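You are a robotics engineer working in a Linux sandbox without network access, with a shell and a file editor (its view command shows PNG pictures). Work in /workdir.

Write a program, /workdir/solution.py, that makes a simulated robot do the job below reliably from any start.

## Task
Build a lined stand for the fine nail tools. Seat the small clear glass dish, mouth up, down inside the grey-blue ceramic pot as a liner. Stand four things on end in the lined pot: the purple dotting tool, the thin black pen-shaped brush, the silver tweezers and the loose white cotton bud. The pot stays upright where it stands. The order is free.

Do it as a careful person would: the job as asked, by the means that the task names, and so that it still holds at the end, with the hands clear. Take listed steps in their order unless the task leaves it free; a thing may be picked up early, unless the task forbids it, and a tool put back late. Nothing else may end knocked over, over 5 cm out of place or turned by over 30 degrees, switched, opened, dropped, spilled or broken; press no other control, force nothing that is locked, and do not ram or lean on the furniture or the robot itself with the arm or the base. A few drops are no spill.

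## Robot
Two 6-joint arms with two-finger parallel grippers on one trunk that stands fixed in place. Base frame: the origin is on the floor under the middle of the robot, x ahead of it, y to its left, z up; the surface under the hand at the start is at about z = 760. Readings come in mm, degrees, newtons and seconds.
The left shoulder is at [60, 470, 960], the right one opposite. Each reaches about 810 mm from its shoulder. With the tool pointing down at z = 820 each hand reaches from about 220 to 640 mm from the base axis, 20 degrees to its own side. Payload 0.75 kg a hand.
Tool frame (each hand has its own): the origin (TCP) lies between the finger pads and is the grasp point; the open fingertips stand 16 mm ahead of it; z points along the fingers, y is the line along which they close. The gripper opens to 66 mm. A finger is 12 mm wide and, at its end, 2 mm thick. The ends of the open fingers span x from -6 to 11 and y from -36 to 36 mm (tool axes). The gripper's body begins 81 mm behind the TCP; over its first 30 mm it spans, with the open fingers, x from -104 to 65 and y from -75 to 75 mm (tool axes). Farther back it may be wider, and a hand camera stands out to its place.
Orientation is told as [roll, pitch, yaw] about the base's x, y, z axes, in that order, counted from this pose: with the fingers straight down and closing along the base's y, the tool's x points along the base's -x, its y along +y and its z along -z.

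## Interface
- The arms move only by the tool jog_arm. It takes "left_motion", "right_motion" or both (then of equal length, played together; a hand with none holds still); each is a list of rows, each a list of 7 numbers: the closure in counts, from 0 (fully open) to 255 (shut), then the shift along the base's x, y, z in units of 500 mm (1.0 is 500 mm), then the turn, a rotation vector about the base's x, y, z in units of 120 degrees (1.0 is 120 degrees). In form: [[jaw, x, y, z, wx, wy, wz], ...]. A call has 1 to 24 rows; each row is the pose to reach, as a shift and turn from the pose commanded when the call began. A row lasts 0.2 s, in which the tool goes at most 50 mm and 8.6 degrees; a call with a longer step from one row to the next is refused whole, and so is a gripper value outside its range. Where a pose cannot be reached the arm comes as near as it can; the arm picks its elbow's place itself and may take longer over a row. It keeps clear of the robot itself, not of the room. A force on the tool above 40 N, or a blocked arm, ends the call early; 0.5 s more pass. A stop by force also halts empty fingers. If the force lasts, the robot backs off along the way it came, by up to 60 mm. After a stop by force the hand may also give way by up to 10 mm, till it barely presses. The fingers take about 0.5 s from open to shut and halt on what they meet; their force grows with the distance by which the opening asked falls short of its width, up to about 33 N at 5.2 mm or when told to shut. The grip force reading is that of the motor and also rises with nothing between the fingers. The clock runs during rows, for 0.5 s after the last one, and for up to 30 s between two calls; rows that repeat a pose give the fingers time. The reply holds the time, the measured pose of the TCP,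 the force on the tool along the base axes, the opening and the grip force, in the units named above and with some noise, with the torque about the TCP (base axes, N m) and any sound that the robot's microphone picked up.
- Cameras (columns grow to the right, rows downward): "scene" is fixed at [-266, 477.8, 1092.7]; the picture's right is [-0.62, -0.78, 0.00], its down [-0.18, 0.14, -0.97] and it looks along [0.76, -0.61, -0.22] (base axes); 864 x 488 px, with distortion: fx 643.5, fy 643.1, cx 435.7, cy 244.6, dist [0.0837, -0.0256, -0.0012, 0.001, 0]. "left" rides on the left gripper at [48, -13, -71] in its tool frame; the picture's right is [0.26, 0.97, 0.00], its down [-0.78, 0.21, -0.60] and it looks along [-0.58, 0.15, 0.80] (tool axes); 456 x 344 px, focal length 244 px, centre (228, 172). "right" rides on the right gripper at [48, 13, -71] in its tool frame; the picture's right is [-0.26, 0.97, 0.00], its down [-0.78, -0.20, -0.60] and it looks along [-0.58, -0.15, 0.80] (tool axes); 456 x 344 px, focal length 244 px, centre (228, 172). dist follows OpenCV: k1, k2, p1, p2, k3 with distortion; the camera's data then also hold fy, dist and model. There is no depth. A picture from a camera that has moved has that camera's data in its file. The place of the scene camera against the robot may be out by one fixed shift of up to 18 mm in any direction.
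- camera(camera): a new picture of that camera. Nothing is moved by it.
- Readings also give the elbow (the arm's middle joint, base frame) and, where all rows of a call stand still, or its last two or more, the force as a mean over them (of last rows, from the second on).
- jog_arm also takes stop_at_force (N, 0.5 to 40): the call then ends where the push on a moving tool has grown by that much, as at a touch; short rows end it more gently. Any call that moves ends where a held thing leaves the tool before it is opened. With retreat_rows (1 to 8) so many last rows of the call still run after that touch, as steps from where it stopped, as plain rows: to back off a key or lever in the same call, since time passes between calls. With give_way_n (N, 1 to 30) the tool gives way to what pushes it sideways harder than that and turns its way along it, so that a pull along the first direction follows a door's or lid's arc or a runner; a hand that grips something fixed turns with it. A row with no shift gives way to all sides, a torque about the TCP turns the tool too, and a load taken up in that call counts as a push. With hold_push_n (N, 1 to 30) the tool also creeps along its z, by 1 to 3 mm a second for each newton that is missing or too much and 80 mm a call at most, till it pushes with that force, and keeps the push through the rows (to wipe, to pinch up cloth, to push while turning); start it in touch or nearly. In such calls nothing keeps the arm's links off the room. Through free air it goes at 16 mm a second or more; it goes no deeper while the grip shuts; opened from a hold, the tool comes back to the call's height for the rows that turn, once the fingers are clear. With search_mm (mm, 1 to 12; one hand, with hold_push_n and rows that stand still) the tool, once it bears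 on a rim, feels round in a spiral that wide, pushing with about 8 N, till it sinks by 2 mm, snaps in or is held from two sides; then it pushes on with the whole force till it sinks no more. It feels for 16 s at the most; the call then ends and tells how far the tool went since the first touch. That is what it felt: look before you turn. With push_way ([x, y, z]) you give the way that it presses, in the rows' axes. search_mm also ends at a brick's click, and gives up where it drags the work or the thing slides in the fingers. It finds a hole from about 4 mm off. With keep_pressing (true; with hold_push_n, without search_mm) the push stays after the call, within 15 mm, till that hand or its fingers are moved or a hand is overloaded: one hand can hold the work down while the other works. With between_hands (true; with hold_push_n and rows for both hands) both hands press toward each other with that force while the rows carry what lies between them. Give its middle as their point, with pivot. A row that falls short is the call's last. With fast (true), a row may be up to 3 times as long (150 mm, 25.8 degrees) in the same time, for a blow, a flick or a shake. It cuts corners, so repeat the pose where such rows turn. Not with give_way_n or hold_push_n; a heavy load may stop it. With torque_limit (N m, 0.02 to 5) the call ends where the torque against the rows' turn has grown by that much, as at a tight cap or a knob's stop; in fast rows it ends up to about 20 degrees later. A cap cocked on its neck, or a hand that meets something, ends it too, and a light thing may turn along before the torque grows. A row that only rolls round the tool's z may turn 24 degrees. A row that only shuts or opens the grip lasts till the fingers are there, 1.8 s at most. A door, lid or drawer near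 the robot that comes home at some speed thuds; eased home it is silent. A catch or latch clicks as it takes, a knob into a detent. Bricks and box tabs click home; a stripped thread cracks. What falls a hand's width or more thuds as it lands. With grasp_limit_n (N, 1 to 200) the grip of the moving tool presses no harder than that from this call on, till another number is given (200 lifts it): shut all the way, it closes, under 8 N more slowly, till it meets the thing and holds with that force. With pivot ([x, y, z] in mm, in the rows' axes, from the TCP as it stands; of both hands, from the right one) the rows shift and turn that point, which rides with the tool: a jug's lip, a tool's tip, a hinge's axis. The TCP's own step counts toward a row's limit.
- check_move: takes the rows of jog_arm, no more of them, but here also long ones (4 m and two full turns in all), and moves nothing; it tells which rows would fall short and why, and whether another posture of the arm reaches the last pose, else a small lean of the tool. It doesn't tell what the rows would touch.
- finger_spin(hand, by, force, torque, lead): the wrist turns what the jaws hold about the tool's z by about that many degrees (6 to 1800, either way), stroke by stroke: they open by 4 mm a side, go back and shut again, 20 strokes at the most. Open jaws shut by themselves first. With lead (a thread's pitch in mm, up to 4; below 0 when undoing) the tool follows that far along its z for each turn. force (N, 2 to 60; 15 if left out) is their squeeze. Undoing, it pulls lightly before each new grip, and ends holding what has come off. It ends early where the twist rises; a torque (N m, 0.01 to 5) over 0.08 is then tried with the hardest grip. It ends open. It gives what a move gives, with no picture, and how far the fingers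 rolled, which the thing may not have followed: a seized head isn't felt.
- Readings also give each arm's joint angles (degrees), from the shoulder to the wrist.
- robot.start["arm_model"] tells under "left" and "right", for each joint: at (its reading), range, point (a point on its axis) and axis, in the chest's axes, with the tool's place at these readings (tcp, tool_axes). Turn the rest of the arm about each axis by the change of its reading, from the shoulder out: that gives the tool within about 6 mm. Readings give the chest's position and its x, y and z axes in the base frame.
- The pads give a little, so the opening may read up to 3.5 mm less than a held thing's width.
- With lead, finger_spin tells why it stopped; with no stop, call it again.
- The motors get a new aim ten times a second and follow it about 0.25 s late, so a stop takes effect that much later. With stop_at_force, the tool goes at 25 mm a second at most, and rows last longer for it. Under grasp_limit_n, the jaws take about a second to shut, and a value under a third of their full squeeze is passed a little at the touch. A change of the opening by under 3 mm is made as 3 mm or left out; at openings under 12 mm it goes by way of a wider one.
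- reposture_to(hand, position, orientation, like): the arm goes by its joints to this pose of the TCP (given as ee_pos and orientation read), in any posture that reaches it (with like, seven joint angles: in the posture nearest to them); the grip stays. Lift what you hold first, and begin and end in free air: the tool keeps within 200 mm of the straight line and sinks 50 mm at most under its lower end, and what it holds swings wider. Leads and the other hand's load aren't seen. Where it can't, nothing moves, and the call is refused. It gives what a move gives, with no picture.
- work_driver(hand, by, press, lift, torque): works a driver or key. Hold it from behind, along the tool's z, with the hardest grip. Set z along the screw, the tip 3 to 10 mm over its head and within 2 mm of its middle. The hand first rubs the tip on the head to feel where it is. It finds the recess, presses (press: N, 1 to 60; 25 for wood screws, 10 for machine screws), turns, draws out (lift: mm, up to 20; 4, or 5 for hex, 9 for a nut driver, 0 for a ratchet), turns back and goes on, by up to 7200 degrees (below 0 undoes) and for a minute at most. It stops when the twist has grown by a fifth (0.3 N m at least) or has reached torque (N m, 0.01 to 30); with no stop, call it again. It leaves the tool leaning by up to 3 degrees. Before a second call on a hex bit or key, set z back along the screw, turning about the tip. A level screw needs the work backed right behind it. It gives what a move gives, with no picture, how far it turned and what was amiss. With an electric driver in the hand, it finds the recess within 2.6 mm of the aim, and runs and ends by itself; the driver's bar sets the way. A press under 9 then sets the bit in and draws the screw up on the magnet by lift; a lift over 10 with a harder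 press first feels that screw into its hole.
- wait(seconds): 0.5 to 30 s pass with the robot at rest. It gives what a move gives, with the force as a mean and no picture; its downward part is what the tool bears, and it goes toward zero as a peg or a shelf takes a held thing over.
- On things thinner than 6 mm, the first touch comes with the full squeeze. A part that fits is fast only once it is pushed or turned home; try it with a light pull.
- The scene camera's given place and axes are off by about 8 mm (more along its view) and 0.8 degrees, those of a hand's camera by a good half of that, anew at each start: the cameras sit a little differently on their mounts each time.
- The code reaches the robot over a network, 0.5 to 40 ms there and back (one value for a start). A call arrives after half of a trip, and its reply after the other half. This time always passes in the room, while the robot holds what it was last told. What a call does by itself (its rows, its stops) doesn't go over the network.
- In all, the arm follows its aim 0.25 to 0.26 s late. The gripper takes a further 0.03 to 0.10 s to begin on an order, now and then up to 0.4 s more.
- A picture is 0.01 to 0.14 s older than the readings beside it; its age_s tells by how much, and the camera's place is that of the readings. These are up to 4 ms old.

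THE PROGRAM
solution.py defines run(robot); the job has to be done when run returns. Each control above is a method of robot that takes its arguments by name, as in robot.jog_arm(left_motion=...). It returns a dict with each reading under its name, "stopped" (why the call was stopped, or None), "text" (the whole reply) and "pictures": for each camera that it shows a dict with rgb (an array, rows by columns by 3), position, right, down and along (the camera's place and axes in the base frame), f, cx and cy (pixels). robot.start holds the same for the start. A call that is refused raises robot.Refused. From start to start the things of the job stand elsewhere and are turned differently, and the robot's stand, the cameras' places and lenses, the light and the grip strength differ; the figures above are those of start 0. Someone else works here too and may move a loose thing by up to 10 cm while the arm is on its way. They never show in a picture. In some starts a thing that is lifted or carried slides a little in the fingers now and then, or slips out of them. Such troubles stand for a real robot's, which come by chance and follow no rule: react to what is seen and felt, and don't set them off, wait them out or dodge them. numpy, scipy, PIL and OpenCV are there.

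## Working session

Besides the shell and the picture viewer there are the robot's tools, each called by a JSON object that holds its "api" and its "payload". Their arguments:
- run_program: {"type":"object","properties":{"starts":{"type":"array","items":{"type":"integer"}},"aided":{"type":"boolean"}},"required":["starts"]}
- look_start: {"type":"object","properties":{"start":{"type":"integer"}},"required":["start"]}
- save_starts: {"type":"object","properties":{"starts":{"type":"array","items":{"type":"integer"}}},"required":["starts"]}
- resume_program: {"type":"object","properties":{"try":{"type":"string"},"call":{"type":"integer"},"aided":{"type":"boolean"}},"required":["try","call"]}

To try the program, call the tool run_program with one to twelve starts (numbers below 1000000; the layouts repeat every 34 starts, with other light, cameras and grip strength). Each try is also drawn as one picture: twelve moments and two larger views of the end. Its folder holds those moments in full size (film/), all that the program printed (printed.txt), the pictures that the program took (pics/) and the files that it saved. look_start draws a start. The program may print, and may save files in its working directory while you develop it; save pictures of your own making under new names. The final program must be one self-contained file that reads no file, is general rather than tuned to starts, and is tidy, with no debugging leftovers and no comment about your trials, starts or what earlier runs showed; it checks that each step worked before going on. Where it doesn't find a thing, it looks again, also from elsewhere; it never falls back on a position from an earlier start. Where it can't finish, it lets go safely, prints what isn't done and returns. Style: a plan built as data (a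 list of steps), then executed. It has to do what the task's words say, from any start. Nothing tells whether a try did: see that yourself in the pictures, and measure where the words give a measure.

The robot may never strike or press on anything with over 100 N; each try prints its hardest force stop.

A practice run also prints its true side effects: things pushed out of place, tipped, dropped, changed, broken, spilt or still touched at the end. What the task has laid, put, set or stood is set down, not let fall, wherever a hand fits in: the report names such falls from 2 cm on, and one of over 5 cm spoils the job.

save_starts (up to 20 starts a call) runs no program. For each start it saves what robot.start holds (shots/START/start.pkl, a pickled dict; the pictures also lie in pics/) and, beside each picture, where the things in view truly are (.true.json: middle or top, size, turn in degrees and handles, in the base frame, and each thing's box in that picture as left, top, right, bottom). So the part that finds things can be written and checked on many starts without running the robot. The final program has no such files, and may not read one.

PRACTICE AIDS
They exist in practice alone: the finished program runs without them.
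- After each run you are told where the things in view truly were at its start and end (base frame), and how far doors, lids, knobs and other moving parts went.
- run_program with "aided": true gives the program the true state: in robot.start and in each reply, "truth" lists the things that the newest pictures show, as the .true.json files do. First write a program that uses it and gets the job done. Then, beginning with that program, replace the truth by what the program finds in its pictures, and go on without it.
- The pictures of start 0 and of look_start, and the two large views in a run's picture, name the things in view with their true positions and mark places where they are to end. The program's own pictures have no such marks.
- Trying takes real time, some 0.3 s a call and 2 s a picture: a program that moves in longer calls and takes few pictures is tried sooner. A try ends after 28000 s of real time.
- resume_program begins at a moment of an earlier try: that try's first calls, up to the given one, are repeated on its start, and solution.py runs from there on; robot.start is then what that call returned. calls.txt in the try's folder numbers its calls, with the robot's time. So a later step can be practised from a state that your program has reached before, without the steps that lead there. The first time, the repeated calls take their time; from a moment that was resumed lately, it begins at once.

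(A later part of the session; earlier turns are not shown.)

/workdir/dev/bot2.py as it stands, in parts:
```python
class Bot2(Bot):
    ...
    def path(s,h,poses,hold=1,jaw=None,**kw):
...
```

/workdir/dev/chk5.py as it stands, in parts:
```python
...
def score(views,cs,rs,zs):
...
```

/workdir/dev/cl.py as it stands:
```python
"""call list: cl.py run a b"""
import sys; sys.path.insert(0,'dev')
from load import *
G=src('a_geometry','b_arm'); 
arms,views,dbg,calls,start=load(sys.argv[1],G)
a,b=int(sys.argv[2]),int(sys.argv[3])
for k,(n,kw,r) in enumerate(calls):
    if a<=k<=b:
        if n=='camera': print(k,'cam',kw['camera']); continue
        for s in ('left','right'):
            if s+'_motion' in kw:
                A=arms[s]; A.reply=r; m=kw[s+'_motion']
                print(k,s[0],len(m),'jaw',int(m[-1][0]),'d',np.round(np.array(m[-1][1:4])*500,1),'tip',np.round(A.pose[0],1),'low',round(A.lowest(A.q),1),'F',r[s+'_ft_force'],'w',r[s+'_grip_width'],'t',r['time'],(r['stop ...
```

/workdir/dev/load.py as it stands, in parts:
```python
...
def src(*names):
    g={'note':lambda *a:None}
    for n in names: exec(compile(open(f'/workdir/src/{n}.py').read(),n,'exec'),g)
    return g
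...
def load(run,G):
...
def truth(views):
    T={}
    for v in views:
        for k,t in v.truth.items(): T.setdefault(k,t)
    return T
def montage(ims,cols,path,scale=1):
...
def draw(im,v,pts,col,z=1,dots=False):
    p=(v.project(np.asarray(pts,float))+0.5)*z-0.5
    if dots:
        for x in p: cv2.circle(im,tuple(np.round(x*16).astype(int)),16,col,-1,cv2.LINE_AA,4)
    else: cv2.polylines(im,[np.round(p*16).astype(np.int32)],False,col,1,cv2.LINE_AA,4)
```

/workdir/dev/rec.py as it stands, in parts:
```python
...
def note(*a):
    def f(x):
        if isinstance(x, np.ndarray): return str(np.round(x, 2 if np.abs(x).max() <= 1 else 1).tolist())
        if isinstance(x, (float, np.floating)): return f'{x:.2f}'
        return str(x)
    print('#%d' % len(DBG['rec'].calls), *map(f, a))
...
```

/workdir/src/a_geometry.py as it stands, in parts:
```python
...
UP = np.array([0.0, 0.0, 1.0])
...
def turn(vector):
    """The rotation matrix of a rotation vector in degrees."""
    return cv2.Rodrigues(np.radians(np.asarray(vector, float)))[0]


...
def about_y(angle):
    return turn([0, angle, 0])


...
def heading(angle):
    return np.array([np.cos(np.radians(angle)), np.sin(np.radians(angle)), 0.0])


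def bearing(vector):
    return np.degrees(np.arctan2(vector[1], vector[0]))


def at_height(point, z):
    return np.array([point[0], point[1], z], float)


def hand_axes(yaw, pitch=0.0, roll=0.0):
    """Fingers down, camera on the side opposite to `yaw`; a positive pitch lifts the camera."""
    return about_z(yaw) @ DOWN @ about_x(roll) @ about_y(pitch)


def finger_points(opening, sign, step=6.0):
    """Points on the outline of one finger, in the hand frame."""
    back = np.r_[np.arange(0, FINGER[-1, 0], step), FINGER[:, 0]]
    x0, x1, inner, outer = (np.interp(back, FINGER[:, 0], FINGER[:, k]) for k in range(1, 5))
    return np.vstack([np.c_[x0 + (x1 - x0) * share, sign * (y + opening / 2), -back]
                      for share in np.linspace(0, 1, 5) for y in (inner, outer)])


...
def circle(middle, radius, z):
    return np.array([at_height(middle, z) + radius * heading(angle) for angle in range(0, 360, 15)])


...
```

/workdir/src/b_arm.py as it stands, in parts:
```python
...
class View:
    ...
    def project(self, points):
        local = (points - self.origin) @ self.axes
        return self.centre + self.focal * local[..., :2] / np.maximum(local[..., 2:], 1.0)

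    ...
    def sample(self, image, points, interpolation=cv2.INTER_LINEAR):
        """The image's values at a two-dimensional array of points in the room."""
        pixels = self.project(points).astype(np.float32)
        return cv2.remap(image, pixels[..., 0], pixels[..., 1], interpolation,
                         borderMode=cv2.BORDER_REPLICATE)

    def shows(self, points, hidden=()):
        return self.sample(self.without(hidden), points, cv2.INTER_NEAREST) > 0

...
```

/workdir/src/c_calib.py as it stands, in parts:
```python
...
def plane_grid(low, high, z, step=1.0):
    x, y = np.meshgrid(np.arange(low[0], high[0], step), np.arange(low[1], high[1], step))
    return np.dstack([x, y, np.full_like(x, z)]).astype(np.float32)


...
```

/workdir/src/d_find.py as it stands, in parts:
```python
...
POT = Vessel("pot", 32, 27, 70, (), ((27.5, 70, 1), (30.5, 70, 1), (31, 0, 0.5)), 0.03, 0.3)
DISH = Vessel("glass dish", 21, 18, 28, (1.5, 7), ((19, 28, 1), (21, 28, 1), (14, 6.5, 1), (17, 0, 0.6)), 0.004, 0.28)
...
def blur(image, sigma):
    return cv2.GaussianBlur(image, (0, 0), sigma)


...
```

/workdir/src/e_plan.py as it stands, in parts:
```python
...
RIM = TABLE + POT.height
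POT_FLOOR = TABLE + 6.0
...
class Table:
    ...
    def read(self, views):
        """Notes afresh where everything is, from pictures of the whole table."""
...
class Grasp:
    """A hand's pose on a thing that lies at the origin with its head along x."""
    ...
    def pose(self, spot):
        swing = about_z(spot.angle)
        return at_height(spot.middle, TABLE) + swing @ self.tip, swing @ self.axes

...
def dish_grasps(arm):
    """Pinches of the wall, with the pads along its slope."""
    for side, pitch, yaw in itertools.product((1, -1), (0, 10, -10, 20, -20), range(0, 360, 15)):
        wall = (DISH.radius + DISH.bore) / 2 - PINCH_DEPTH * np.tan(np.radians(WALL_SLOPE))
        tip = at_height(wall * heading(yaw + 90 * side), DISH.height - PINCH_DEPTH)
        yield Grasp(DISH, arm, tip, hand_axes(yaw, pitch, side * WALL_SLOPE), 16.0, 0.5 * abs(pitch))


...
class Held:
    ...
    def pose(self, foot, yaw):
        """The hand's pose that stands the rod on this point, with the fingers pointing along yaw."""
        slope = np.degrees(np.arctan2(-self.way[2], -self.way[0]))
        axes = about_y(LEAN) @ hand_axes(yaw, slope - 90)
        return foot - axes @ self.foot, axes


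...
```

```bash
cd /workdir; python dev/cl.py runs/009_start33 153 163; python dev/cl.py runs/009_start31 236 244; grep -h -E "down|gripped" runs/009*/log.txt | cut -c1-90 | head -70
```

```text
153 r 14 jaw 166 d [ 23.6 -20.7 -86.9] tip [ 402.  -187.9  788.6] low 786.7 F [2.4, 1.3, 5.1] w 23.0 t 275.2 
154 r 1 jaw 166 d [0. 0. 0.] tip [ 401.9 -188.   788.4] low 786.5 F [2.3, 0.8, 5.1] w 23.0 t 275.9 
155 cam right
156 r 4 jaw 166 d [  0.2   3.7 -10.8] tip [ 398.6 -184.1  777. ] low 775.0 F [-2.6, -1.9, 4.4] w 23.0 t 277.3 
157 r 3 jaw 166 d [ 6.6  2.  -6. ] tip [ 402.5 -183.3  770.3] low 768.4 F [-10.6, -6.3, 5.9] w 23.0 t 278.5 
158 r 4 jaw 166 d [ -5.7  -3.4 -14. ] tip [ 402.1 -183.3  763.4] low 761.4 F [2.7, -2.7, 13.2] w 23.4 t 279.8 
159 r 1 jaw 166 d [1.2 0.7 4.1] tip [ 402.1 -183.3  763.5] low 761.5 F [1.3, -2.0, 10.1] w 23.8 t 280.5 
160 r 3 jaw 255 d [0. 0. 0.] tip [ 398.6 -182.8  763.4] low 761.4 F [-6.7, -2.2, 1.3] w 3.1 t 281.3 stopped in row 1 (right hand): the force on the tool passed its limit at 40 N (t
161 r 3 jaw 212 d [0. 0. 0.] tip [ 398.2 -182.9  763.4] low 761.5 F [-5.4, -2.9, 0.9] w 11.3 t 282.5 
162 r 20 jaw 212 d [-109.1 -207.6  254.5] tip [ 304.9 -406.8 1023.6] low 1023.4 F [10.3, 3.2, 2.9] w 11.3 t 287.0 
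163 r 3 jaw 212 d [0. 0. 0.] tip [ 304.3 -407.6 1023.7] low 1023.5 F [12.1, 2.9, 3.1] w 11.3 t 288.1 
236 l 1 jaw 173 d [0. 0. 0.] tip [392.1 175.2 796.4] low 794.2 F [1.7, -0.3, 6.3] w 21.0 t 400.8 
237 cam left
238 l 5 jaw 173 d [  0.1  -7.  -15.9] tip [387.4 171.3 778.8] low 776.9 F [-9.1, 6.5, 4.6] w 21.0 t 402.4 
239 l 4 jaw 173 d [  0.6  -0.2 -10.8] tip [388.5 170.6 768.2] low 766.3 F [-9.4, 7.0, 5.9] w 21.0 t 403.8 
240 l 3 jaw 173 d [ -4.6   3.2 -11.7] tip [387.7 170.5 762.1] low 760.2 F [1.2, 1.0, 13.4] w 21.2 t 404.9 
241 l 1 jaw 173 d [-0.3 -0.2  2.8] tip [387.7 170.5 762.2] low 760.2 F [5.5, -1.0, 10.2] w 21.4 t 405.6 
242 l 3 jaw 255 d [0. 0. 0.] tip [385.3 170.1 761.9] low 760.0 F [-8.1, 4.1, 0.8] w 13.7 t 406.4 stopped in row 1 (left hand): the force on the tool passed its limit at 40 N (th
243 l 3 jaw 171 d [0. 0. 0.] tip [385.7 170.5 761.9] low 760.0 F [-1.6, 2.7, 1.3] w 21.6 t 407.5 
244 l 20 jaw 171 d [-54.2 177.8 241.5] tip [ 337.2  349.7 1002.4] low 1000.8 F [12.0, -5.0, 1.2] w 21.6 t 412.1 
#72 down [-0.99, -0.16, 0.83] [3.2, 3.6, 5.1]
#73 gripped 3.70 32.30 [-0.4, -1.0, 0.7] [-2.2, -2.0, 6.0]
#76 put down [325.0, 0.0, 774.0] 150
#153 down [0.38, 0.57, -0.98] [-2.2, 5.9, 4.5]
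#154 gripped 3.70 33.00 [1.1, -0.8, -1.0] [9.8, -18.7, 7.2]
#196 down [-0.2, 1.0, 0.2] [11.0, -13.2, 7.7]
#197 gripped 1.50 32.70 [0.9, 1.4, 0.0] [2.6, -3.2, 6.8]
#235 down [0.05, -0.52, 0.7] [7.2, 3.6, 6.6]
#236 gripped 1.10 33.40 [-0.2, -0.74, 0.75] [4.5, 2.2, 6.8]
#274 down [1.5, -1.7, 0.4] [-7.2, 4.7, 4.6]
#275 gripped 7.00 32.50 [1.6, -2.2, 0.5] [-12.1, 7.6, 5.9]
#312 down [0.02, -1.0, 0.45] [-2.3, 2.6, 5.9]
#313 gripped 5.90 32.80 [-0.8, -1.7, 0.3] [2.0, -2.5, 5.5]
#74 down [-0.6, 1.5, -3.5] [-1.8, 2.6, 3.4]
#75 gripped 4.50 26.20 [-0.1, 1.3, -3.5] [3.0, -2.3, 4.7]
#115 down [-0.23, 0.1, 0.04] [-7.8, 10.9, 7.0]
#116 gripped 1.60 26.80 [-0.33, -0.02, 0.0] [-5.2, 6.5, 5.5]
#153 down [2.2, 3.2, 0.2] [-15.4, -12.2, 3.5]
#154 gripped 0.00 27.20 [3.5, 3.5, 1.0] [-12.9, -10.4, 1.5]
#196 down [1.7, 1.0, 0.6] [-6.6, 5.2, 5.2]
#197 gripped 7.00 26.90 [1.6, 0.9, 0.7] [-7.7, 4.6, 3.4]
#234 down [0.41, -0.57, 0.71] [-13.3, 8.6, 4.8]
#235 gripped 7.00 27.50 [0.3, -1.9, 0.9] [-12.9, 8.2, 4.3]
#83 down [-0.48, 0.05, -0.94] [-13.2, -13.1, 3.8]
#84 gripped 3.80 31.70 [0.04, 0.46, -0.73] [-7.9, -7.8, 4.4]
#126 down [0.71, 0.12, 0.39] [3.6, -6.2, 5.6]
#127 gripped 1.90 32.60 [0.54, 0.42, 0.4] [2.8, -2.2, 6.0]
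#165 down [0.4, -2.3, 0.5] [1.1, -0.2, 2.3]
#166 gripped 1.10 31.80 [-0.3, -3.2, 0.9] [0.9, -2.1, 3.7]
#204 down [0.13, 0.11, 0.27] [-6.4, 7.0, 11.3]
#205 gripped 6.90 32.50 [2.5, -1.9, 0.5] [-0.3, 0.1, 5.4]
#242 down [-0.35, -0.3, 0.28] [5.5, -1.0, 10.2]
#259 down [2.1, -1.0, 0.2] [-11.0, 8.7, 6.6]
#260 gripped 6.90 31.70 [1.7, -1.5, 0.1] [-7.8, 5.3, 6.3]
#74 down [0.9, -1.3, 0.2] [5.3, -5.2, 5.0]
#75 gripped 3.50 32.80 [0.8, -1.1, -0.2] [-2.7, 2.7, 5.2]
#117 down [1.4, -1.1, 0.5] [7.4, -12.0, 10.1]
#118 gripped 0.80 32.90 [0.7, -1.3, 0.5] [-5.6, 7.6, 6.0]
#160 down [1.1, 0.9, 1.6] [1.3, -2.0, 10.1]
#177 down [1.3, 0.0, 1.5] [-5.5, -1.8, 4.1]
#178 gripped 0.00 29.80 [2.0, 0.2, 1.9] [-5.2, -2.3, 6.1]
#216 down [-0.4, 0.22, 0.44] [-7.1, 6.9, 10.2]
#217 gripped 7.00 33.30 [0.68, 0.03, 0.76] [-8.7, 7.2, 4.7]
#256 down [0.8, -1.3, 0.9] [3.0, -2.5, 10.0]
#257 gripped 6.20 33.20 [1.1, -1.6, 1.0] [2.8, -3.0, 6.4]
#74 down [-0.1, -0.5, 2.0] [4.4, -7.2, 5.2]
#75 gripped 3.80 33.20 [0.8, -1.9, 1.4] [13.1, -22.2, 8.0]
#116 down [0.57, 0.75, 0.05] [0.4, 0.0, 7.8]
#117 gripped 1.80 33.10 [0.38, 0.65, 0.05] [0.8, -0.9, 6.2]
#155 down [-0.0, 1.2, 0.5] [0.8, 1.5, 6.5]
#156 gripped 1.00 33.20 [-0.53, 0.95, 0.29] [-0.3, -1.2, 6.0]
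#194 down [-0.36, -0.41, -0.02] [-7.4, 7.7, 10.2]
#195 gripped 6.90 33.30 [1.4, -1.2, 0.3] [-4.9, 3.6, 5.3]
#232 down [1.6, 0.7, 0.0] [3.0, 1.0, 9.1]
#233 gripped 6.90 32.40 [1.4, 0.6, 0.1] [0.1, 0.1, 6.3]
#85 down [1.2, 0.1, 5.1] [2.2, -3.9, 3.5]
#86 gripped 3.50 32.90 [1.1, 0.1, 5.0] [-3.2, 4.9, 4.3]
#127 down [2.4, -2.1, -0.7] [-10.2, 14.1, 4.6]
#128 gripped 1.00 32.00 [2.4, -2.3, -0.8] [-3.2, 6.4, 5.2]
#182 down [-0.4, 2.4, 0.5] [-7.3, -10.5, 4.7]
#183 gripped 0.20 31.80 [0.3, 2.9, 0.5] [-3.8, -3.4, 4.5]
#223 down [0.31, 0.52, -0.6] [0.6, 0.4, 7.7]
#224 gripped 7.00 33.30 [-1.6, 0.6, -0.6] [1.4, -1.2, 10.0]
#263 down [1.2, -0.5, -0.5] [1.8, 0.9, 11.5]
#264 gripped 6.80 33.00 [-0.4, -1.2, -0.3] [-2.1, 1.9, 9.7]
```

```bash
cd /workdir; python dev/cl.py runs/009_start8 78 87; python dev/cl.py runs/009_start3 68 76; grep -h -E " in " runs/009*/log.txt runs/008*/log.txt | cut -c1-60 | awk '{printf "%s | ", $0} NR%3==0{print ""}'
```

```text
78 l 3 jaw 193 d [0. 0. 0.] tip [374.3 -22.2 859.9] low 859.6 F [4.1, -5.7, 4.8] w 16.2 t 145.1 
79 l 12 jaw 193 d [ 17.7   2.3 -54.3] tip [393.9 -23.7 808.3] low 807.0 F [0.6, 0.9, 5.0] w 16.2 t 148.0 
80 l 1 jaw 193 d [0. 0. 0.] tip [393.9 -23.6 808. ] low 806.7 F [-0.6, 0.5, 4.9] w 16.2 t 148.7 
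81 cam left
82 l 4 jaw 193 d [0.6 0.6 2.9] tip [391.4 -18.4 788.6] low 787.4 F [15.4, -21.6, -4.0] w 16.2 t 150.1 
83 l 2 jaw 193 d [ 1.  -1.2 -1.7] tip [392.2 -19.2 784.9] low 783.6 F [15.5, -23.1, -4.3] w 16.2 t 151.1 
84 l 3 jaw 193 d [ -1.8   2.6 -21.8] tip [392.9 -20.  784.1] low 782.8 F [2.2, -3.9, 3.5] w 16.2 t 152.2 
85 l 3 jaw 255 d [0. 0. 0.] tip [392.8 -20.  784. ] low 783.5 F [-3.2, 4.9, 4.3] w 3.5 t 153.5 
86 cam left
87 l 4 jaw 255 d [ 3.1 -4.8 45.1] tip [393.1 -19.5 800.9] low 800.5 F [-1.0, -0.6, -8.9] w 3.4 t 154.9 
68 l 9 jaw 193 d [ -4.1 -57.6 -45.4] tip [484.8 -20.4 808.3] low 805.2 F [5.3, -5.9, 5.9] w 16.2 t 133.5 
69 l 1 jaw 193 d [0. 0. 0.] tip [484.7 -20.3 807.9] low 804.8 F [4.8, -5.1, 5.6] w 16.2 t 134.2 
70 cam left
71 l 4 jaw 193 d [ 5.6 -4.8 -8.7] tip [487.5 -23.2 794.2] low 791.1 F [-20.7, 22.1, 3.2] w 16.2 t 135.5 
72 l 3 jaw 193 d [ -0.7   2.4 -11.7] tip [488.8 -24.5 787.5] low 784.3 F [1.2, -2.1, 5.4] w 16.2 t 136.6 
73 l 3 jaw 193 d [-0.4  0.7 -8.5] tip [488.5 -21.5 775.5] low 772.4 F [-1.8, 2.6, 3.4] w 16.2 t 137.8 
74 l 3 jaw 255 d [0. 0. 0.] tip [489.1 -21.6 775.5] low 773.3 F [3.0, -2.3, 4.7] w 4.5 t 139.1 
75 cam left
76 l 5 jaw 255 d [ 3.2 -6.1 55.9] tip [489.5 -24.2 802.4] low 800.2 F [4.5, -4.7, -8.2] w 4.4 t 140.6 
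#173 in [0.7, 1.3, -0.3] -25.23 3.70 | #215 in [-0.75, 0.8, -0.24] 785.97 1.50 | #254 in [-0.8, 0.9, 2.8] 781.41 0.70 | 
#293 in [-0.5, -0.6, 2.2] 779.50 7.00 | #331 in [0.6, 1.1, -0.6] 779.50 5.90 | #92 in [1.0, 0.1, -1.2] -14.87 4.20 | 
#134 in [-1.1, -1.2, -0.1] 786.14 1.60 | #176 in [0.84, 0.09, -0.3] 779.50 1.00 | #215 in [-0.8, -0.5, -2.1] 779.50 7.00 | 
#252 in [-0.1, 1.3, -0.4] 779.50 7.00 | #101 in [-0.45, -0.81, 0.1] -25.23 3.60 | #145 in [1.2, 1.1, -1.3] 784.99 1.90 | 
#184 in [0.5, -0.1, 1.0] 784.32 0.80 | #223 in [-1.4, 0.8, 0.8] 779.50 6.90 | Trouble: the left arm was stopped: stopped in row 1 (left ha | 
#277 in [-0.15, 0.02, -0.42] 779.50 6.90 | #93 in [-0.45, -0.69, 0.64] -25.23 3.50 | #136 in [-0.42, 0.33, 0.52] 788.72 0.80 | 
Trouble: the right arm was stopped: stopped in row 1 (right  | #196 in [0.9, -0.1, 1.1] 781.37 0.80 | #236 in [-0.39, -0.45, -0.87] 779.50 7.00 | 
#275 in [-1.7, 0.2, -1.1] 779.50 6.20 | The dotting tool is hard to see in the pot, but it is nowher | #93 in [-1.0, 0.5, -1.2] -14.87 3.80 | 
#135 in [-0.27, 0.77, -0.32] 784.91 1.80 | #174 in [0.3, 0.9, 1.2] 779.50 1.00 | #213 in [-0.1, -0.2, 2.3] 779.50 6.90 | 
#251 in [0.6, 0.32, -0.64] 779.50 6.90 | #103 in [-1.2, 1.0, -1.3] -25.23 3.50 | #150 in [-1.5, 0.4, -2.0] 779.50 1.00 | 
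#202 in [-0.5, 1.2, 0.5] 781.46 0.80 | #243 in [-0.41, 0.47, 0.8] 779.50 7.00 | #282 in [-0.42, 0.46, -0.98] 779.50 6.80 | 
The dotting tool is hard to see in the pot, but it is nowher | #126 in [-0.6, 0.1, 1.1] -25.23 3.50 | #166 in [-1.3, 0.4, 1.2] 790.94 1.00 | 
#204 in [0.9, -2.5, 0.1] 782.03 1.00 | #240 in [0.7, 1.6, 0.9] 779.50 7.00 | #278 in [-0.03, 0.45, -0.11] 779.50 7.00 | 
#159 in [-0.15, 0.98, 0.69] -25.23 3.60 | #200 in [-0.9, 1.7, -0.8] 793.19 0.80 | #262 in [-1.6, -0.6, 2.1] 779.50 0.80 | 
#303 in [-0.7, -2.0, 8.7] 779.50 6.90 | #339 in [0.1, -2.5, 2.1] 779.50 6.90 | #96 in [-1.7, -1.1, 0.8] -25.23 3.80 | 
#136 in [1.2, -0.9, 6.5] 789.23 1.10 | #170 in [0.3, -0.2, -1.2] 782.73 1.10 | #211 in [-0.6, 1.5, 1.2] 779.50 6.90 | 
#247 in [1.1, 0.8, 0.9] 779.50 6.30 | #99 in [-1.5, 0.5, -0.7] -25.23 3.50 | #138 in [-1.7, -0.4, -2.2] 789.87 1.10 | 
#174 in [2.6, -2.6, 0.2] 780.31 0.80 | #210 in [-0.1, 1.9, -0.4] 779.50 7.00 | #245 in [0.09, -0.39, -0.48] 779.50 6.20 | 
```

```bash
cd /workdir; python dev/tl.py runs/009_start6 75 105
```

```text
[75, 77, 82, 83, 85, 86, 93, 100, 103]
```

View /workdir/dev/m0.png

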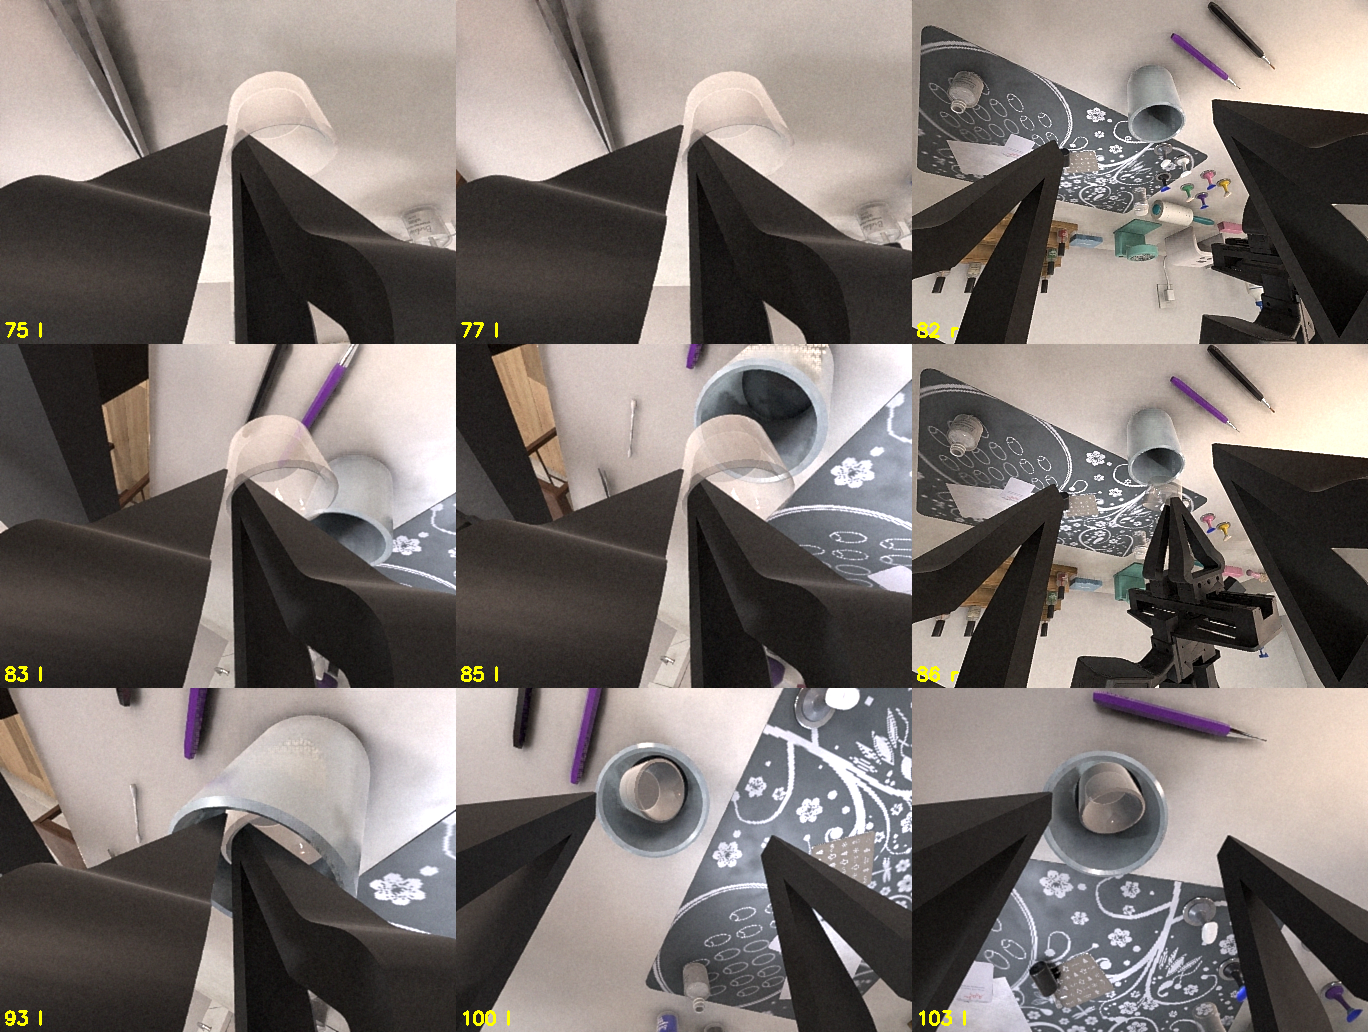

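```bash
cd /workdir; cat > src/e_dish.py <<'EOF'


# ------------------------------------------------------------------------------------------
# How the dish sits, in the fingers and in the pot
# ------------------------------------------------------------------------------------------
def seen_in_pot(view, points, pot):
    """Which points are not behind the pot's wall."""
    rays = view.origin - points
    at_rim = points + rays * (RIM - points[..., 2:]) / rays[..., 2:]
    return (points[..., 2] > RIM) | (np.linalg.norm(at_rim[..., :2] - pot[:2], axis=-1) < POT.bore - 0.5)


def dish_scores(views, feet, frames, pot=None):
    """For each pose of the dish, how well the pictures' edges follow its circles."""
    radial = circle([0, 0], 1, 0) @ np.swapaxes(frames, 1, 2)
    round_about = np.cross(frames[:, None, :, 2], radial)
    agreement, evidence = 0.0, 10.0
    for view in views:
        shade = blur(view.shade, 0.8)
        slope = (cv2.Scharr(shade, -1, 1, 0) + 1j * cv2.Scharr(shade, -1, 0, 1)) / 32
        edges = slope ** 2 / (np.abs(slope) ** 2 + 0.01 ** 2)
        edges = blur(np.dstack([edges.real, edges.imag]).astype(np.float32), 1.0)
        for radius, level, share in DISH.circles:
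            points = feet[:, None] + level * frames[:, None, :, 2] + radius * radial
            course = (view.project(points + round_about) - view.project(points)) @ [1, 1j]
            weight = share * view.shows(points) * (1 if pot is None else seen_in_pot(view, points, pot))
            agreement = agreement - np.sum(weight * (view.sample(edges, points) @ [1, 1j] * course.conj() / course).real, axis=1)
            evidence = evidence + weight.sum(axis=1)
    return agreement / evidence


def measure_pinch(grasp, view, pose):
    """The grasp as the holding hand's picture shows it, and a score."""
    guesses = np.array(list(itertools.product(range(-45, 46, 3), range(-6, 7), (-1, 0, 1), range(-8, 9))))
    frames = pose[1] @ np.array([about_y(swing) for swing in guesses[:, 0]]) @ grasp.axes.T
    feet = pose[0] + guesses[:, 1:] @ pose[1].T - frames @ grasp.tip
    scores = dish_scores([view], feet, frames) - np.abs(guesses) @ [0.001, 0.003, 0.003, 0.003]
    best = np.argmax(scores)
    note("pinch", guesses[best], scores[best], scores[np.abs(guesses).sum(axis=1) == 0][0])
    return Grasp(DISH, grasp.arm, (pose[0] - feet[best]) @ frames[best], frames[best].T @ pose[1],
                 grasp.opening, grasp.cost), scores[best]


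def measure_liner(pot, views):
    """The dish on the pot's floor: the middle of its foot, its axis, and a score."""
    leans = [np.zeros(3)] + [tilt * heading(angle) for tilt in (14, 22, 30, 38, 46, 56, 70, 82) for angle in range(0, 360, 15)]
    shape = np.vstack([circle([0, 0], DISH.radius, DISH.height), circle([0, 0], DISH.radius - 4, 0)])
    shifts = plane_grid((-8, -8), (9, 9), 0).reshape(-1, 3)
    feet, frames = [], []
    for frame in map(turn, leans):
        body = shape @ frame.T
        middle = at_height((body.max(axis=0) + body.min(axis=0)) / 2, body[:, 2].min())
        for shift in shifts - middle:
            if np.linalg.norm((body + shift)[:, :2], axis=1).max() < POT.bore + 2:
                feet.append(at_height(pot, POT_FLOOR) + shift)
                frames.append(frame)
    scores = dish_scores(views, np.array(feet), np.array(frames), pot)
    best = np.argmax(scores)
    note("lean", len(feet), scores[np.array(frames)[:, 2, 2] > 0.999].max(), scores[np.array(frames)[:, 2, 2] < 0.95].max())
    return feet[best], frames[best][:, 2], scores[best]
EOF
cat > dev/ml.py <<'EOF'
import sys,time; sys.path.insert(0,'dev')
from load import *
G=src('a_geometry','b_arm','c_calib','d_find','e_plan','e_dish'); ims=[]
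G['note']=lambda *a:print(*[np.round(x,2) if not isinstance(x,str) else x for x in a],end=' | ')
for run in sys.argv[1:]:
  arms,views,dbg,calls,start=load(run,G)
  for kind,k,m in dbg['marks']:
    if kind=='liner':
      vs=[v for v in views if v.k<=k][-2:]
      pot=G['find_vessel'](G['POT'],vs,G['around'](G['Spot'](m['middle'],0,0),30)).middle
      t0=time.time()
      foot,axis,sc=G['measure_liner'](pot,vs)
      t=vs[0].truth.get('glass dish',{})
      print(run[5:],'tilt',round(np.degrees(np.arccos(axis[2]))),'true',t.get('tilt'),'off',np.round(foot+14*axis-pot,1)[:2],np.round(np.array(t['centre'])-vs[0].truth['tool pot']['centre'],1)[:2],round(time.time()-t0,1), 'slope',[round(np.degrees(np.arcsin(G['unit'](v.origin-pot)[2]))) for v in vs])
      for v in vs:
        c=v.project(pot+[0,0,0]); im=np.clip(v.rgb*(300/np.percentile(v.rgb,85)),0,255).astype(np.uint8)
        im=cv2.resize(im,None,fx=3,fy=3,interpolation=cv2.INTER_CUBIC)
        e=G['unit'](np.cross(axis,[1,0.1,0])); f=np.cross(axis,e); a=np.linspace(0,6.3,14)[:,None]
        for r,h in((21,28),(14,6.5)): draw(im,v,foot+h*axis+r*(np.cos(a)*e+np.sin(a)*f),(255,0,0),3,True)
        ims.append(cv2.getRectSubPix(im,(270,270),tuple(map(float,c*3))))
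montage(ims,6,'dev/m0.png',0.85)
EOF
python dev/ml.py runs/009* runs/008*
```

```text
lean 23569 0.63 0.51 | 009_start29 tilt 0 true 0 off [ 1. -4.] [ 1. -5.] 1.6 slope [72, 70]
lean 23569 0.63 0.43 | 009_start3 tilt 0 true 0 off [-3. -3.] [-3. -3.] 1.4 slope [61, 69]
lean 23569 0.6 0.41 | 009_start31 tilt 0 true 0 off [-1.  5.] [0. 4.] 1.4 slope [62, 62]
lean 23569 0.76 0.65 | 009_start33 tilt 0 true 0 off [-2. -1.] [-3. -1.] 1.5 slope [79, 80]
lean 23569 0.35 0.57 | 009_start6 tilt 38 true 39 off [-4.7  0.1] [-5.  0.] 1.5 slope [80, 79]
lean 23569 0.75 0.63 | 009_start8 tilt 0 true 0 off [-4.  0.] [-5.  1.] 1.5 slope [79, 80]
lean 23569 0.7 0.58 | 008_start1 tilt 0 true 0 off [-4. -2.] [-4. -2.] 1.5 slope [80, 77]
lean 23569 0.64 0.42 | 008_start12 tilt 0 true 0 off [-2. -4.] [-1. -3.] 1.5 slope [62, 71]
lean 23569 0.6 0.42 | 008_start19 tilt 0 true 0 off [4. 2.] [4. 2.] 1.3 slope [62, 61]
lean 23569 0.66 0.54 | 008_start2 tilt 0 true 0 off [ 1. -5.] [ 1. -4.] 1.5 slope [71, 70]
```

View /workdir/dev/m0.png

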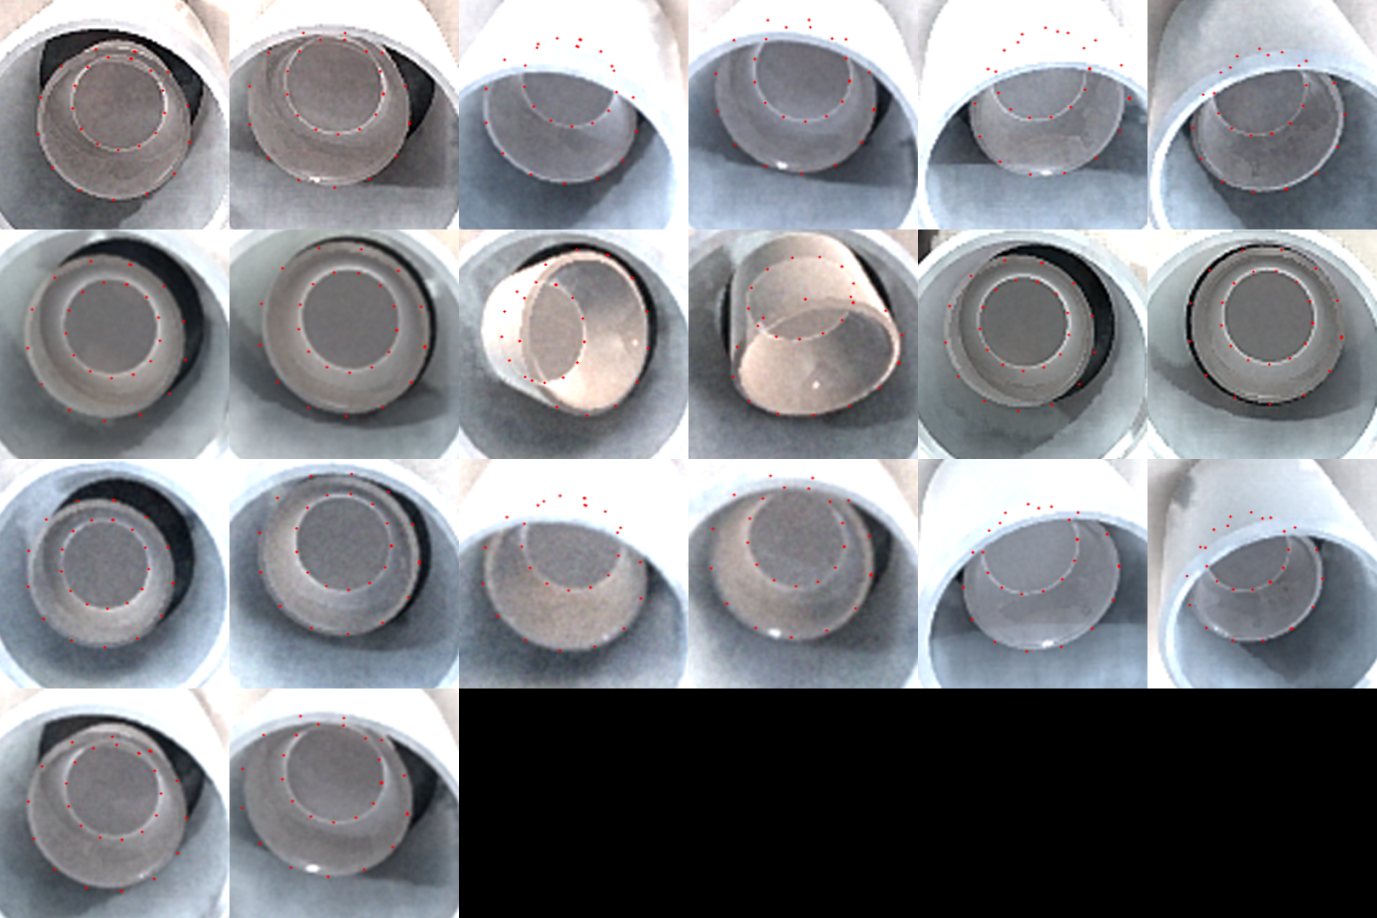

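```bash
cd /workdir; cat > dev/mp.py <<'EOF'
import sys,time,re; sys.path.insert(0,'dev')
from load import *
G=src('a_geometry','b_arm','c_calib','d_find','e_plan','e_dish'); ims=[]
G['note']=lambda *a:print(*[np.round(x,2) if not isinstance(x,str) else x for x in a[1:]],end=' | ')
for run in sys.argv[1:]:
  arms,views,dbg,calls,start=load(run,G)
  L=open(run+'/log.txt').read().splitlines()
  kin=[int(l.split()[0][1:]) for l in L if ' in [' in l][0]
  kg=[int(l.split()[0][1:]) for l in L if ' gripped ' in l and int(l.split()[0][1:])<kin][-1]
  vs=[v for v in views if kg<=v.k<kin]; name=vs[0].name; vs=[v for v in vs if v.name==name]; A=arms[name]
  ax=A.chain.pose(vs[0].q)[1]; 
  t=vs[0].truth['glass dish']['centre']; tip=A.chain.pose(vs[0].q)[0]
  g=min(G['dish_grasps'](A),key=lambda g:np.abs(g.axes-ax).sum()+np.abs(g.tip[:2]-(tip-t)[:2]).sum()/20)
  print(run[5:],'tipz',round(tip[2]-779,1),end=' ')
  for v in vs[1:]:
    pose=A.chain.pose(v.q); t0=time.time()
    g2,sc=G['measure_pinch'](g,v,pose)
    fr=pose[1]@g2.axes.T; foot=pose[0]-fr@g2.tip; axis=fr[:,2]
    im=np.clip(v.rgb*(200/np.percentile(v.rgb,85)),0,255).astype(np.uint8); im=cv2.resize(im,None,fx=2,fy=2,interpolation=cv2.INTER_CUBIC)
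    a=np.linspace(0,6.3,20)[:,None]
    for r,h in((21,28),(14,6.5),(17,0)): draw(im,v,foot+h*axis+r*(np.cos(a)*fr[:,0]+np.sin(a)*fr[:,1]),(255,0,0),2,True)
    if v is not vs[1]: ims.append(cv2.getRectSubPix(im,(270,270),tuple(map(float,v.project(foot+14*axis)*2))))
  print(round(time.time()-t0,1))
  # empty pot
  ev=[v for v in views if v.k<kg and 'tool pot' in v.truth]; P=np.array(ev[0].truth['tool pot']['centre'],float)
  ev=sorted(ev,key=lambda v:-G['unit'](v.origin-P)[2]*v.shows(P[None,None])[0,0])[:2]
  pot=G['find_vessel'](G['POT'],ev,G['around'](G['Spot'](P,0,0),10)).middle
  print('    empty',end=' ');G['measure_liner'](pot,ev); print([round(np.degrees(np.arcsin(G['unit'](v.origin-pot)[2]))) for v in ev])
montage(ims,6,'dev/m0.png',0.85)
EOF
python dev/mp.py runs/009* runs/008*
```

```text
009_start29 tipz -1.3 [ 3 -1  1 -1] 0.45 0.41 | [0 0 1 0] 0.53 0.42 | [ 0  0  1 -1] 0.47 0.34 | 0.6
    empty 23569 0.39 0.37 | [70, 65]
009_start3 tipz -3.3 [-3 -1  0 -2] 0.29 0.1 | [-3  0 -1 -4] 0.32 0.21 | [-3  0 -1 -4] 0.28 0.17 | 0.5
    empty 23569 0.42 0.43 | [70, 63]
009_start31 tipz -0.9 [-3  0  0  1] 0.37 0.34 | [ 0 -1  0  2] 0.35 0.33 | [ 0  0  1 -1] 0.28 0.26 | 0.5
    empty 23569 0.55 0.55 | [66, 64]
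009_start33 tipz -0.6 [ 0  0  1 -1] 0.46 0.35 | [ 0  0  1 -1] 0.52 0.43 | [ 0  0  1 -1] 0.49 0.35 | 0.5
    empty 23569 0.43 0.42 | [74, 71]
009_start6 tipz 1.5 [3 1 0 2] 0.29 0.1 | [0 2 0 2] 0.37 0.16 | [0 2 0 2] 0.39 0.17 | 0.5
    empty 23569 0.42 0.4 | [68, 68]
009_start8 tipz 5.2 [0 1 1 5] 0.49 0.24 | [0 0 1 7] 0.48 0.28 | [0 0 1 7] 0.47 0.23 | 0.5
    empty 23569 0.47 0.45 | [72, 69]
008_start1 tipz 3.5 [0 0 0 5] 0.44 0.26 | [ 0  1 -1  2] 0.36 0.22 | [ 0  1 -1  2] 0.4 0.21 | 0.5
    empty 23569 0.45 0.45 | [70, 64]
008_start12 tipz 1.2 [ 3 -1  1  1] 0.46 0.33 | [ 0  0  1 -1] 0.39 0.26 | [ 0 -1  1  2] 0.44 0.31 | 0.5
    empty 23569 0.4 0.41 | [69, 60]
008_start19 tipz -0.9 [ 0  0  1 -2] 0.42 0.38 | [ 0  0  1 -2] 0.38 0.33 | [ 0  0  1 -2] 0.4 0.31 | 0.5
    empty 23569 0.4 0.46 | [53, 52]
008_start2 tipz 0.3 [0 0 1 0] 0.49 0.37 | [ 3 -1  1  2] 0.42 0.32 | [0 0 1 1] 0.48 0.34 | 0.5
    empty 23569 0.45 0.46 | [71, 62]
```

View /workdir/dev/m0.png

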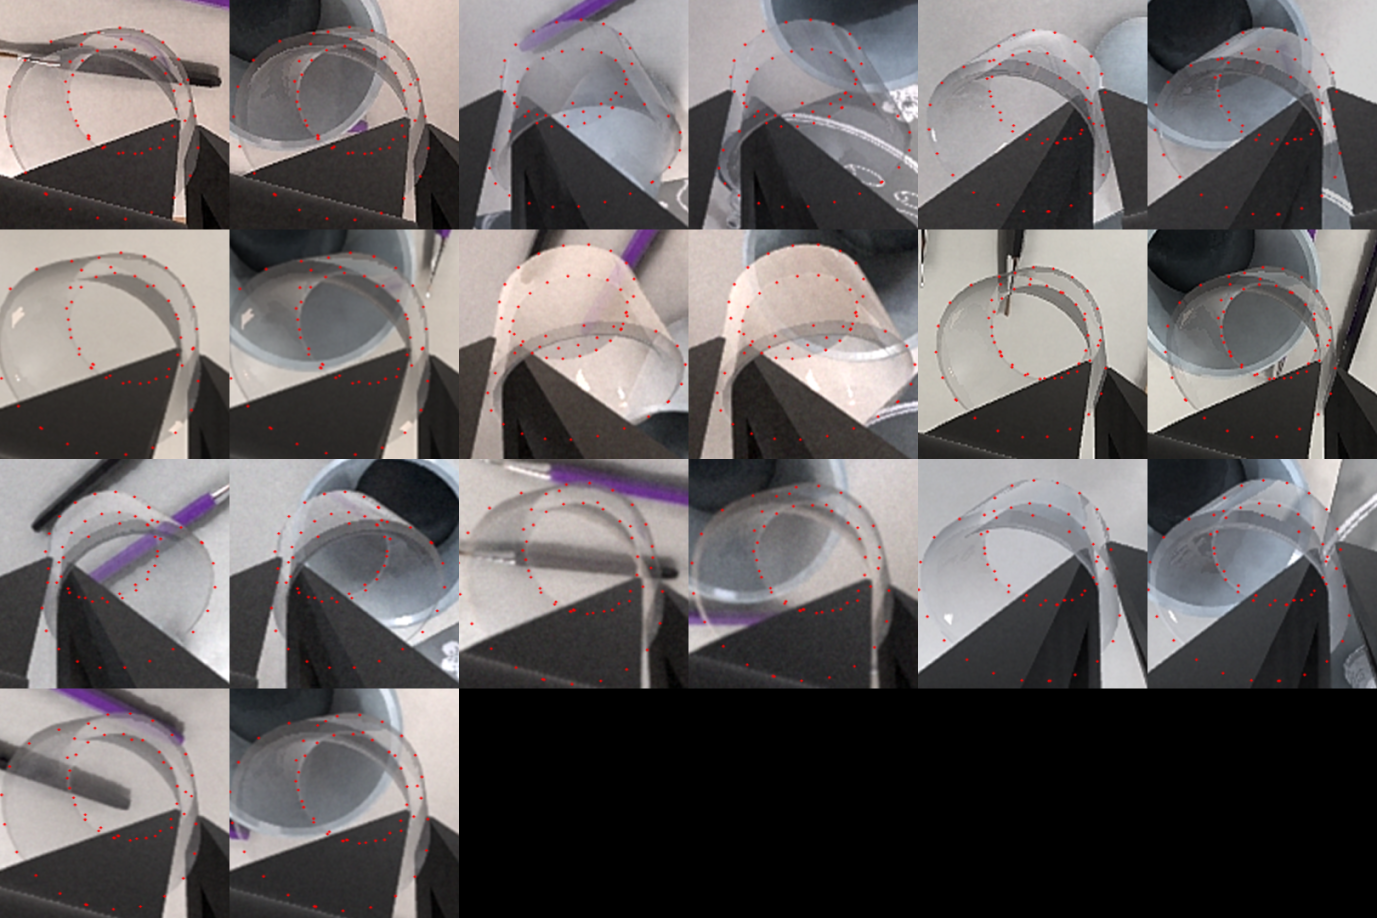

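```bash
cd /workdir; cat > /tmp/t.py <<'EOF'
import sys; sys.path.insert(0,'dev')
from load import *
G=src('a_geometry','b_arm','c_calib','d_find','e_plan'); globals().update(G)
def rel(grasp,tilt,swing,clear=2.0,fc=1.5,op=9):
    raised=heading(bearing(grasp.tip)+swing)
    frame=turn(tilt*np.cross(raised,UP))
    dish=(np.vstack([circle([0,0],DISH.radius,DISH.height),circle([0,0],DISH.radius-4,0)])-grasp.tip)@frame.T
    low=frame@(at_height(-DISH.radius*raised,DISH.height)-grasp.tip)
    tip=at_height(-(POT.bore-clear)*raised-low,0)
    axes=frame@grasp.axes
    fingers=np.vstack([finger_points(op,s,2.0) for s in (1,-1)])@axes.T
    depth=fingers[np.linalg.norm((fingers+tip)[:,:2],axis=1)>POT.bore-fc,2].min()
    fall=RIM-depth+dish[:,2].min()-POT_FLOOR
    edge=(tip+frame@(-17*raised-grasp.tip))@raised
    com=RIM-depth+(frame@(14*UP-grasp.tip))[2]-780
    return depth,fall,edge,com
gs=list(dish_grasps(None))
for pitch in (0,10,20):
  g=[g for g in gs if g.cost==0.5*pitch][0]
  for tilt in (18,22,24,26,30,34):
    b=max(((rel(g,tilt,s),s) for s in range(-60,61,10)),key=lambda r:r[0][0])
    print(pitch,tilt,'swing',b[1],np.round(b[0],1),' no swing',np.round(rel(g,tilt,0),1))
EOF
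python /tmp/t.py
```

```text
0 18 swing 0 [ 13.7  21.3 -12.5  25.9]  no swing [ 13.7  21.3 -12.5  25.9]
0 22 swing 0 [ 18.6  14.6 -10.8  19.9]  no swing [ 18.6  14.6 -10.8  19.9]
0 24 swing 0 [ 21.1  11.2 -10.   16.9]  no swing [ 21.1  11.2 -10.   16.9]
0 26 swing 0 [25.7  5.8 -9.1 11.8]  no swing [25.7  5.8 -9.1 11.8]
0 30 swing -10 [24.1  6.  -7.5 12.6]  no swing [23.7  6.2 -7.5 12.8]
0 34 swing -10 [20.2  8.5 -6.  15.6]  no swing [20.   8.5 -6.  15.7]
10 18 swing -20 [ 12.9  22.5 -12.5  27.1]  no swing [  9.9  25.1 -12.5  29.7]
10 22 swing -20 [ 15.8  17.8 -10.8  23.1]  no swing [ 12.5  20.7 -10.8  26. ]
10 24 swing -20 [ 18.4  14.4 -10.   20.1]  no swing [ 14.8  17.5 -10.   23.2]
10 26 swing -20 [23.1  8.9 -9.1 14.9]  no swing [17.1 14.4 -9.1 20.4]
10 30 swing -20 [27.7  2.8 -7.5  9.4]  no swing [17.6 12.3 -7.5 18.9]
10 34 swing -20 [22.2  7.  -6.  14.1]  no swing [15.6 12.9 -6.  20. ]
20 18 swing -30 [  9.4  26.4 -12.5  31. ]  no swing [  6.2  28.9 -12.5  33.4]
20 22 swing -30 [ 12.2  21.9 -10.8  27.2]  no swing [  8.6  24.6 -10.8  30. ]
20 24 swing -40 [ 13.   21.1 -10.   26.8]  no swing [  8.8  23.5 -10.   29.2]
20 26 swing -30 [15.2 17.3 -9.1 23.4]  no swing [10.9 20.5 -9.1 26.6]
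20 30 swing -30 [22.5  8.7 -7.5 15.3]  no swing [12.6 17.3 -7.5 23.9]
20 34 swing -30 [24.8  5.1 -6.  12.2]  no swing [ 9.8 18.7 -6.  25.8]
```

```bash
cd /workdir; cat > /tmp/t.py <<'EOF'
import sys; sys.path.insert(0,'dev')
from load import *
G=src('a_geometry','b_arm','c_calib','d_find','e_plan'); globals().update(G)
raised=heading(0)
F=np.vstack([finger_points(0,s,1.0) for s in (1,-1)])
for yaw in (0,45,90,135,180):
  o=[]
  for a in (0,15,25,35,40,45):
    axes=turn(a*np.cross(raised,UP))@hand_axes(yaw)
    P=F@axes.T
    b=max(((P[np.linalg.norm((P+[out,side,0])[:,:2],axis=1)>25.5,2].min(),out,side) for out in np.arange(-3,24,1.) for side in (-2,0,2)))
    o.append(f'{a}: d{b[0]:.0f} out{b[1]:.0f},{b[2]}')
  print(yaw,' | '.join(o), np.round(axes[:,2],2))
EOF
python /tmp/t.py
```

```text
0 0: d39 out-2,0 | 15: d37 out11,0 | 25: d34 out19,0 | 35: d25 out20,0 | 40: d21 out21,0 | 45: d17 out21,0 [ 0.71  0.   -0.71]
45 0: d39 out-1,-2 | 15: d36 out12,0 | 25: d30 out18,-2 | 35: d21 out21,2 | 40: d16 out21,-2 | 45: d12 out22,-2 [ 0.71  0.   -0.71]
90 0: d39 out0,-2 | 15: d36 out13,-2 | 25: d31 out20,-2 | 35: d24 out23,-2 | 40: d19 out23,-2 | 45: d15 out23,-2 [ 0.71  0.   -0.71]
135 0: d39 out2,-2 | 15: d35 out14,-2 | 25: d27 out20,2 | 35: d17 out21,2 | 40: d13 out21,2 | 45: d9 out22,2 [ 0.71  0.   -0.71]
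180 0: d39 out2,0 | 15: d36 out15,0 | 25: d29 out20,0 | 35: d21 out20,0 | 40: d17 out21,0 | 45: d13 out21,0 [ 0.71  0.   -0.71]
```

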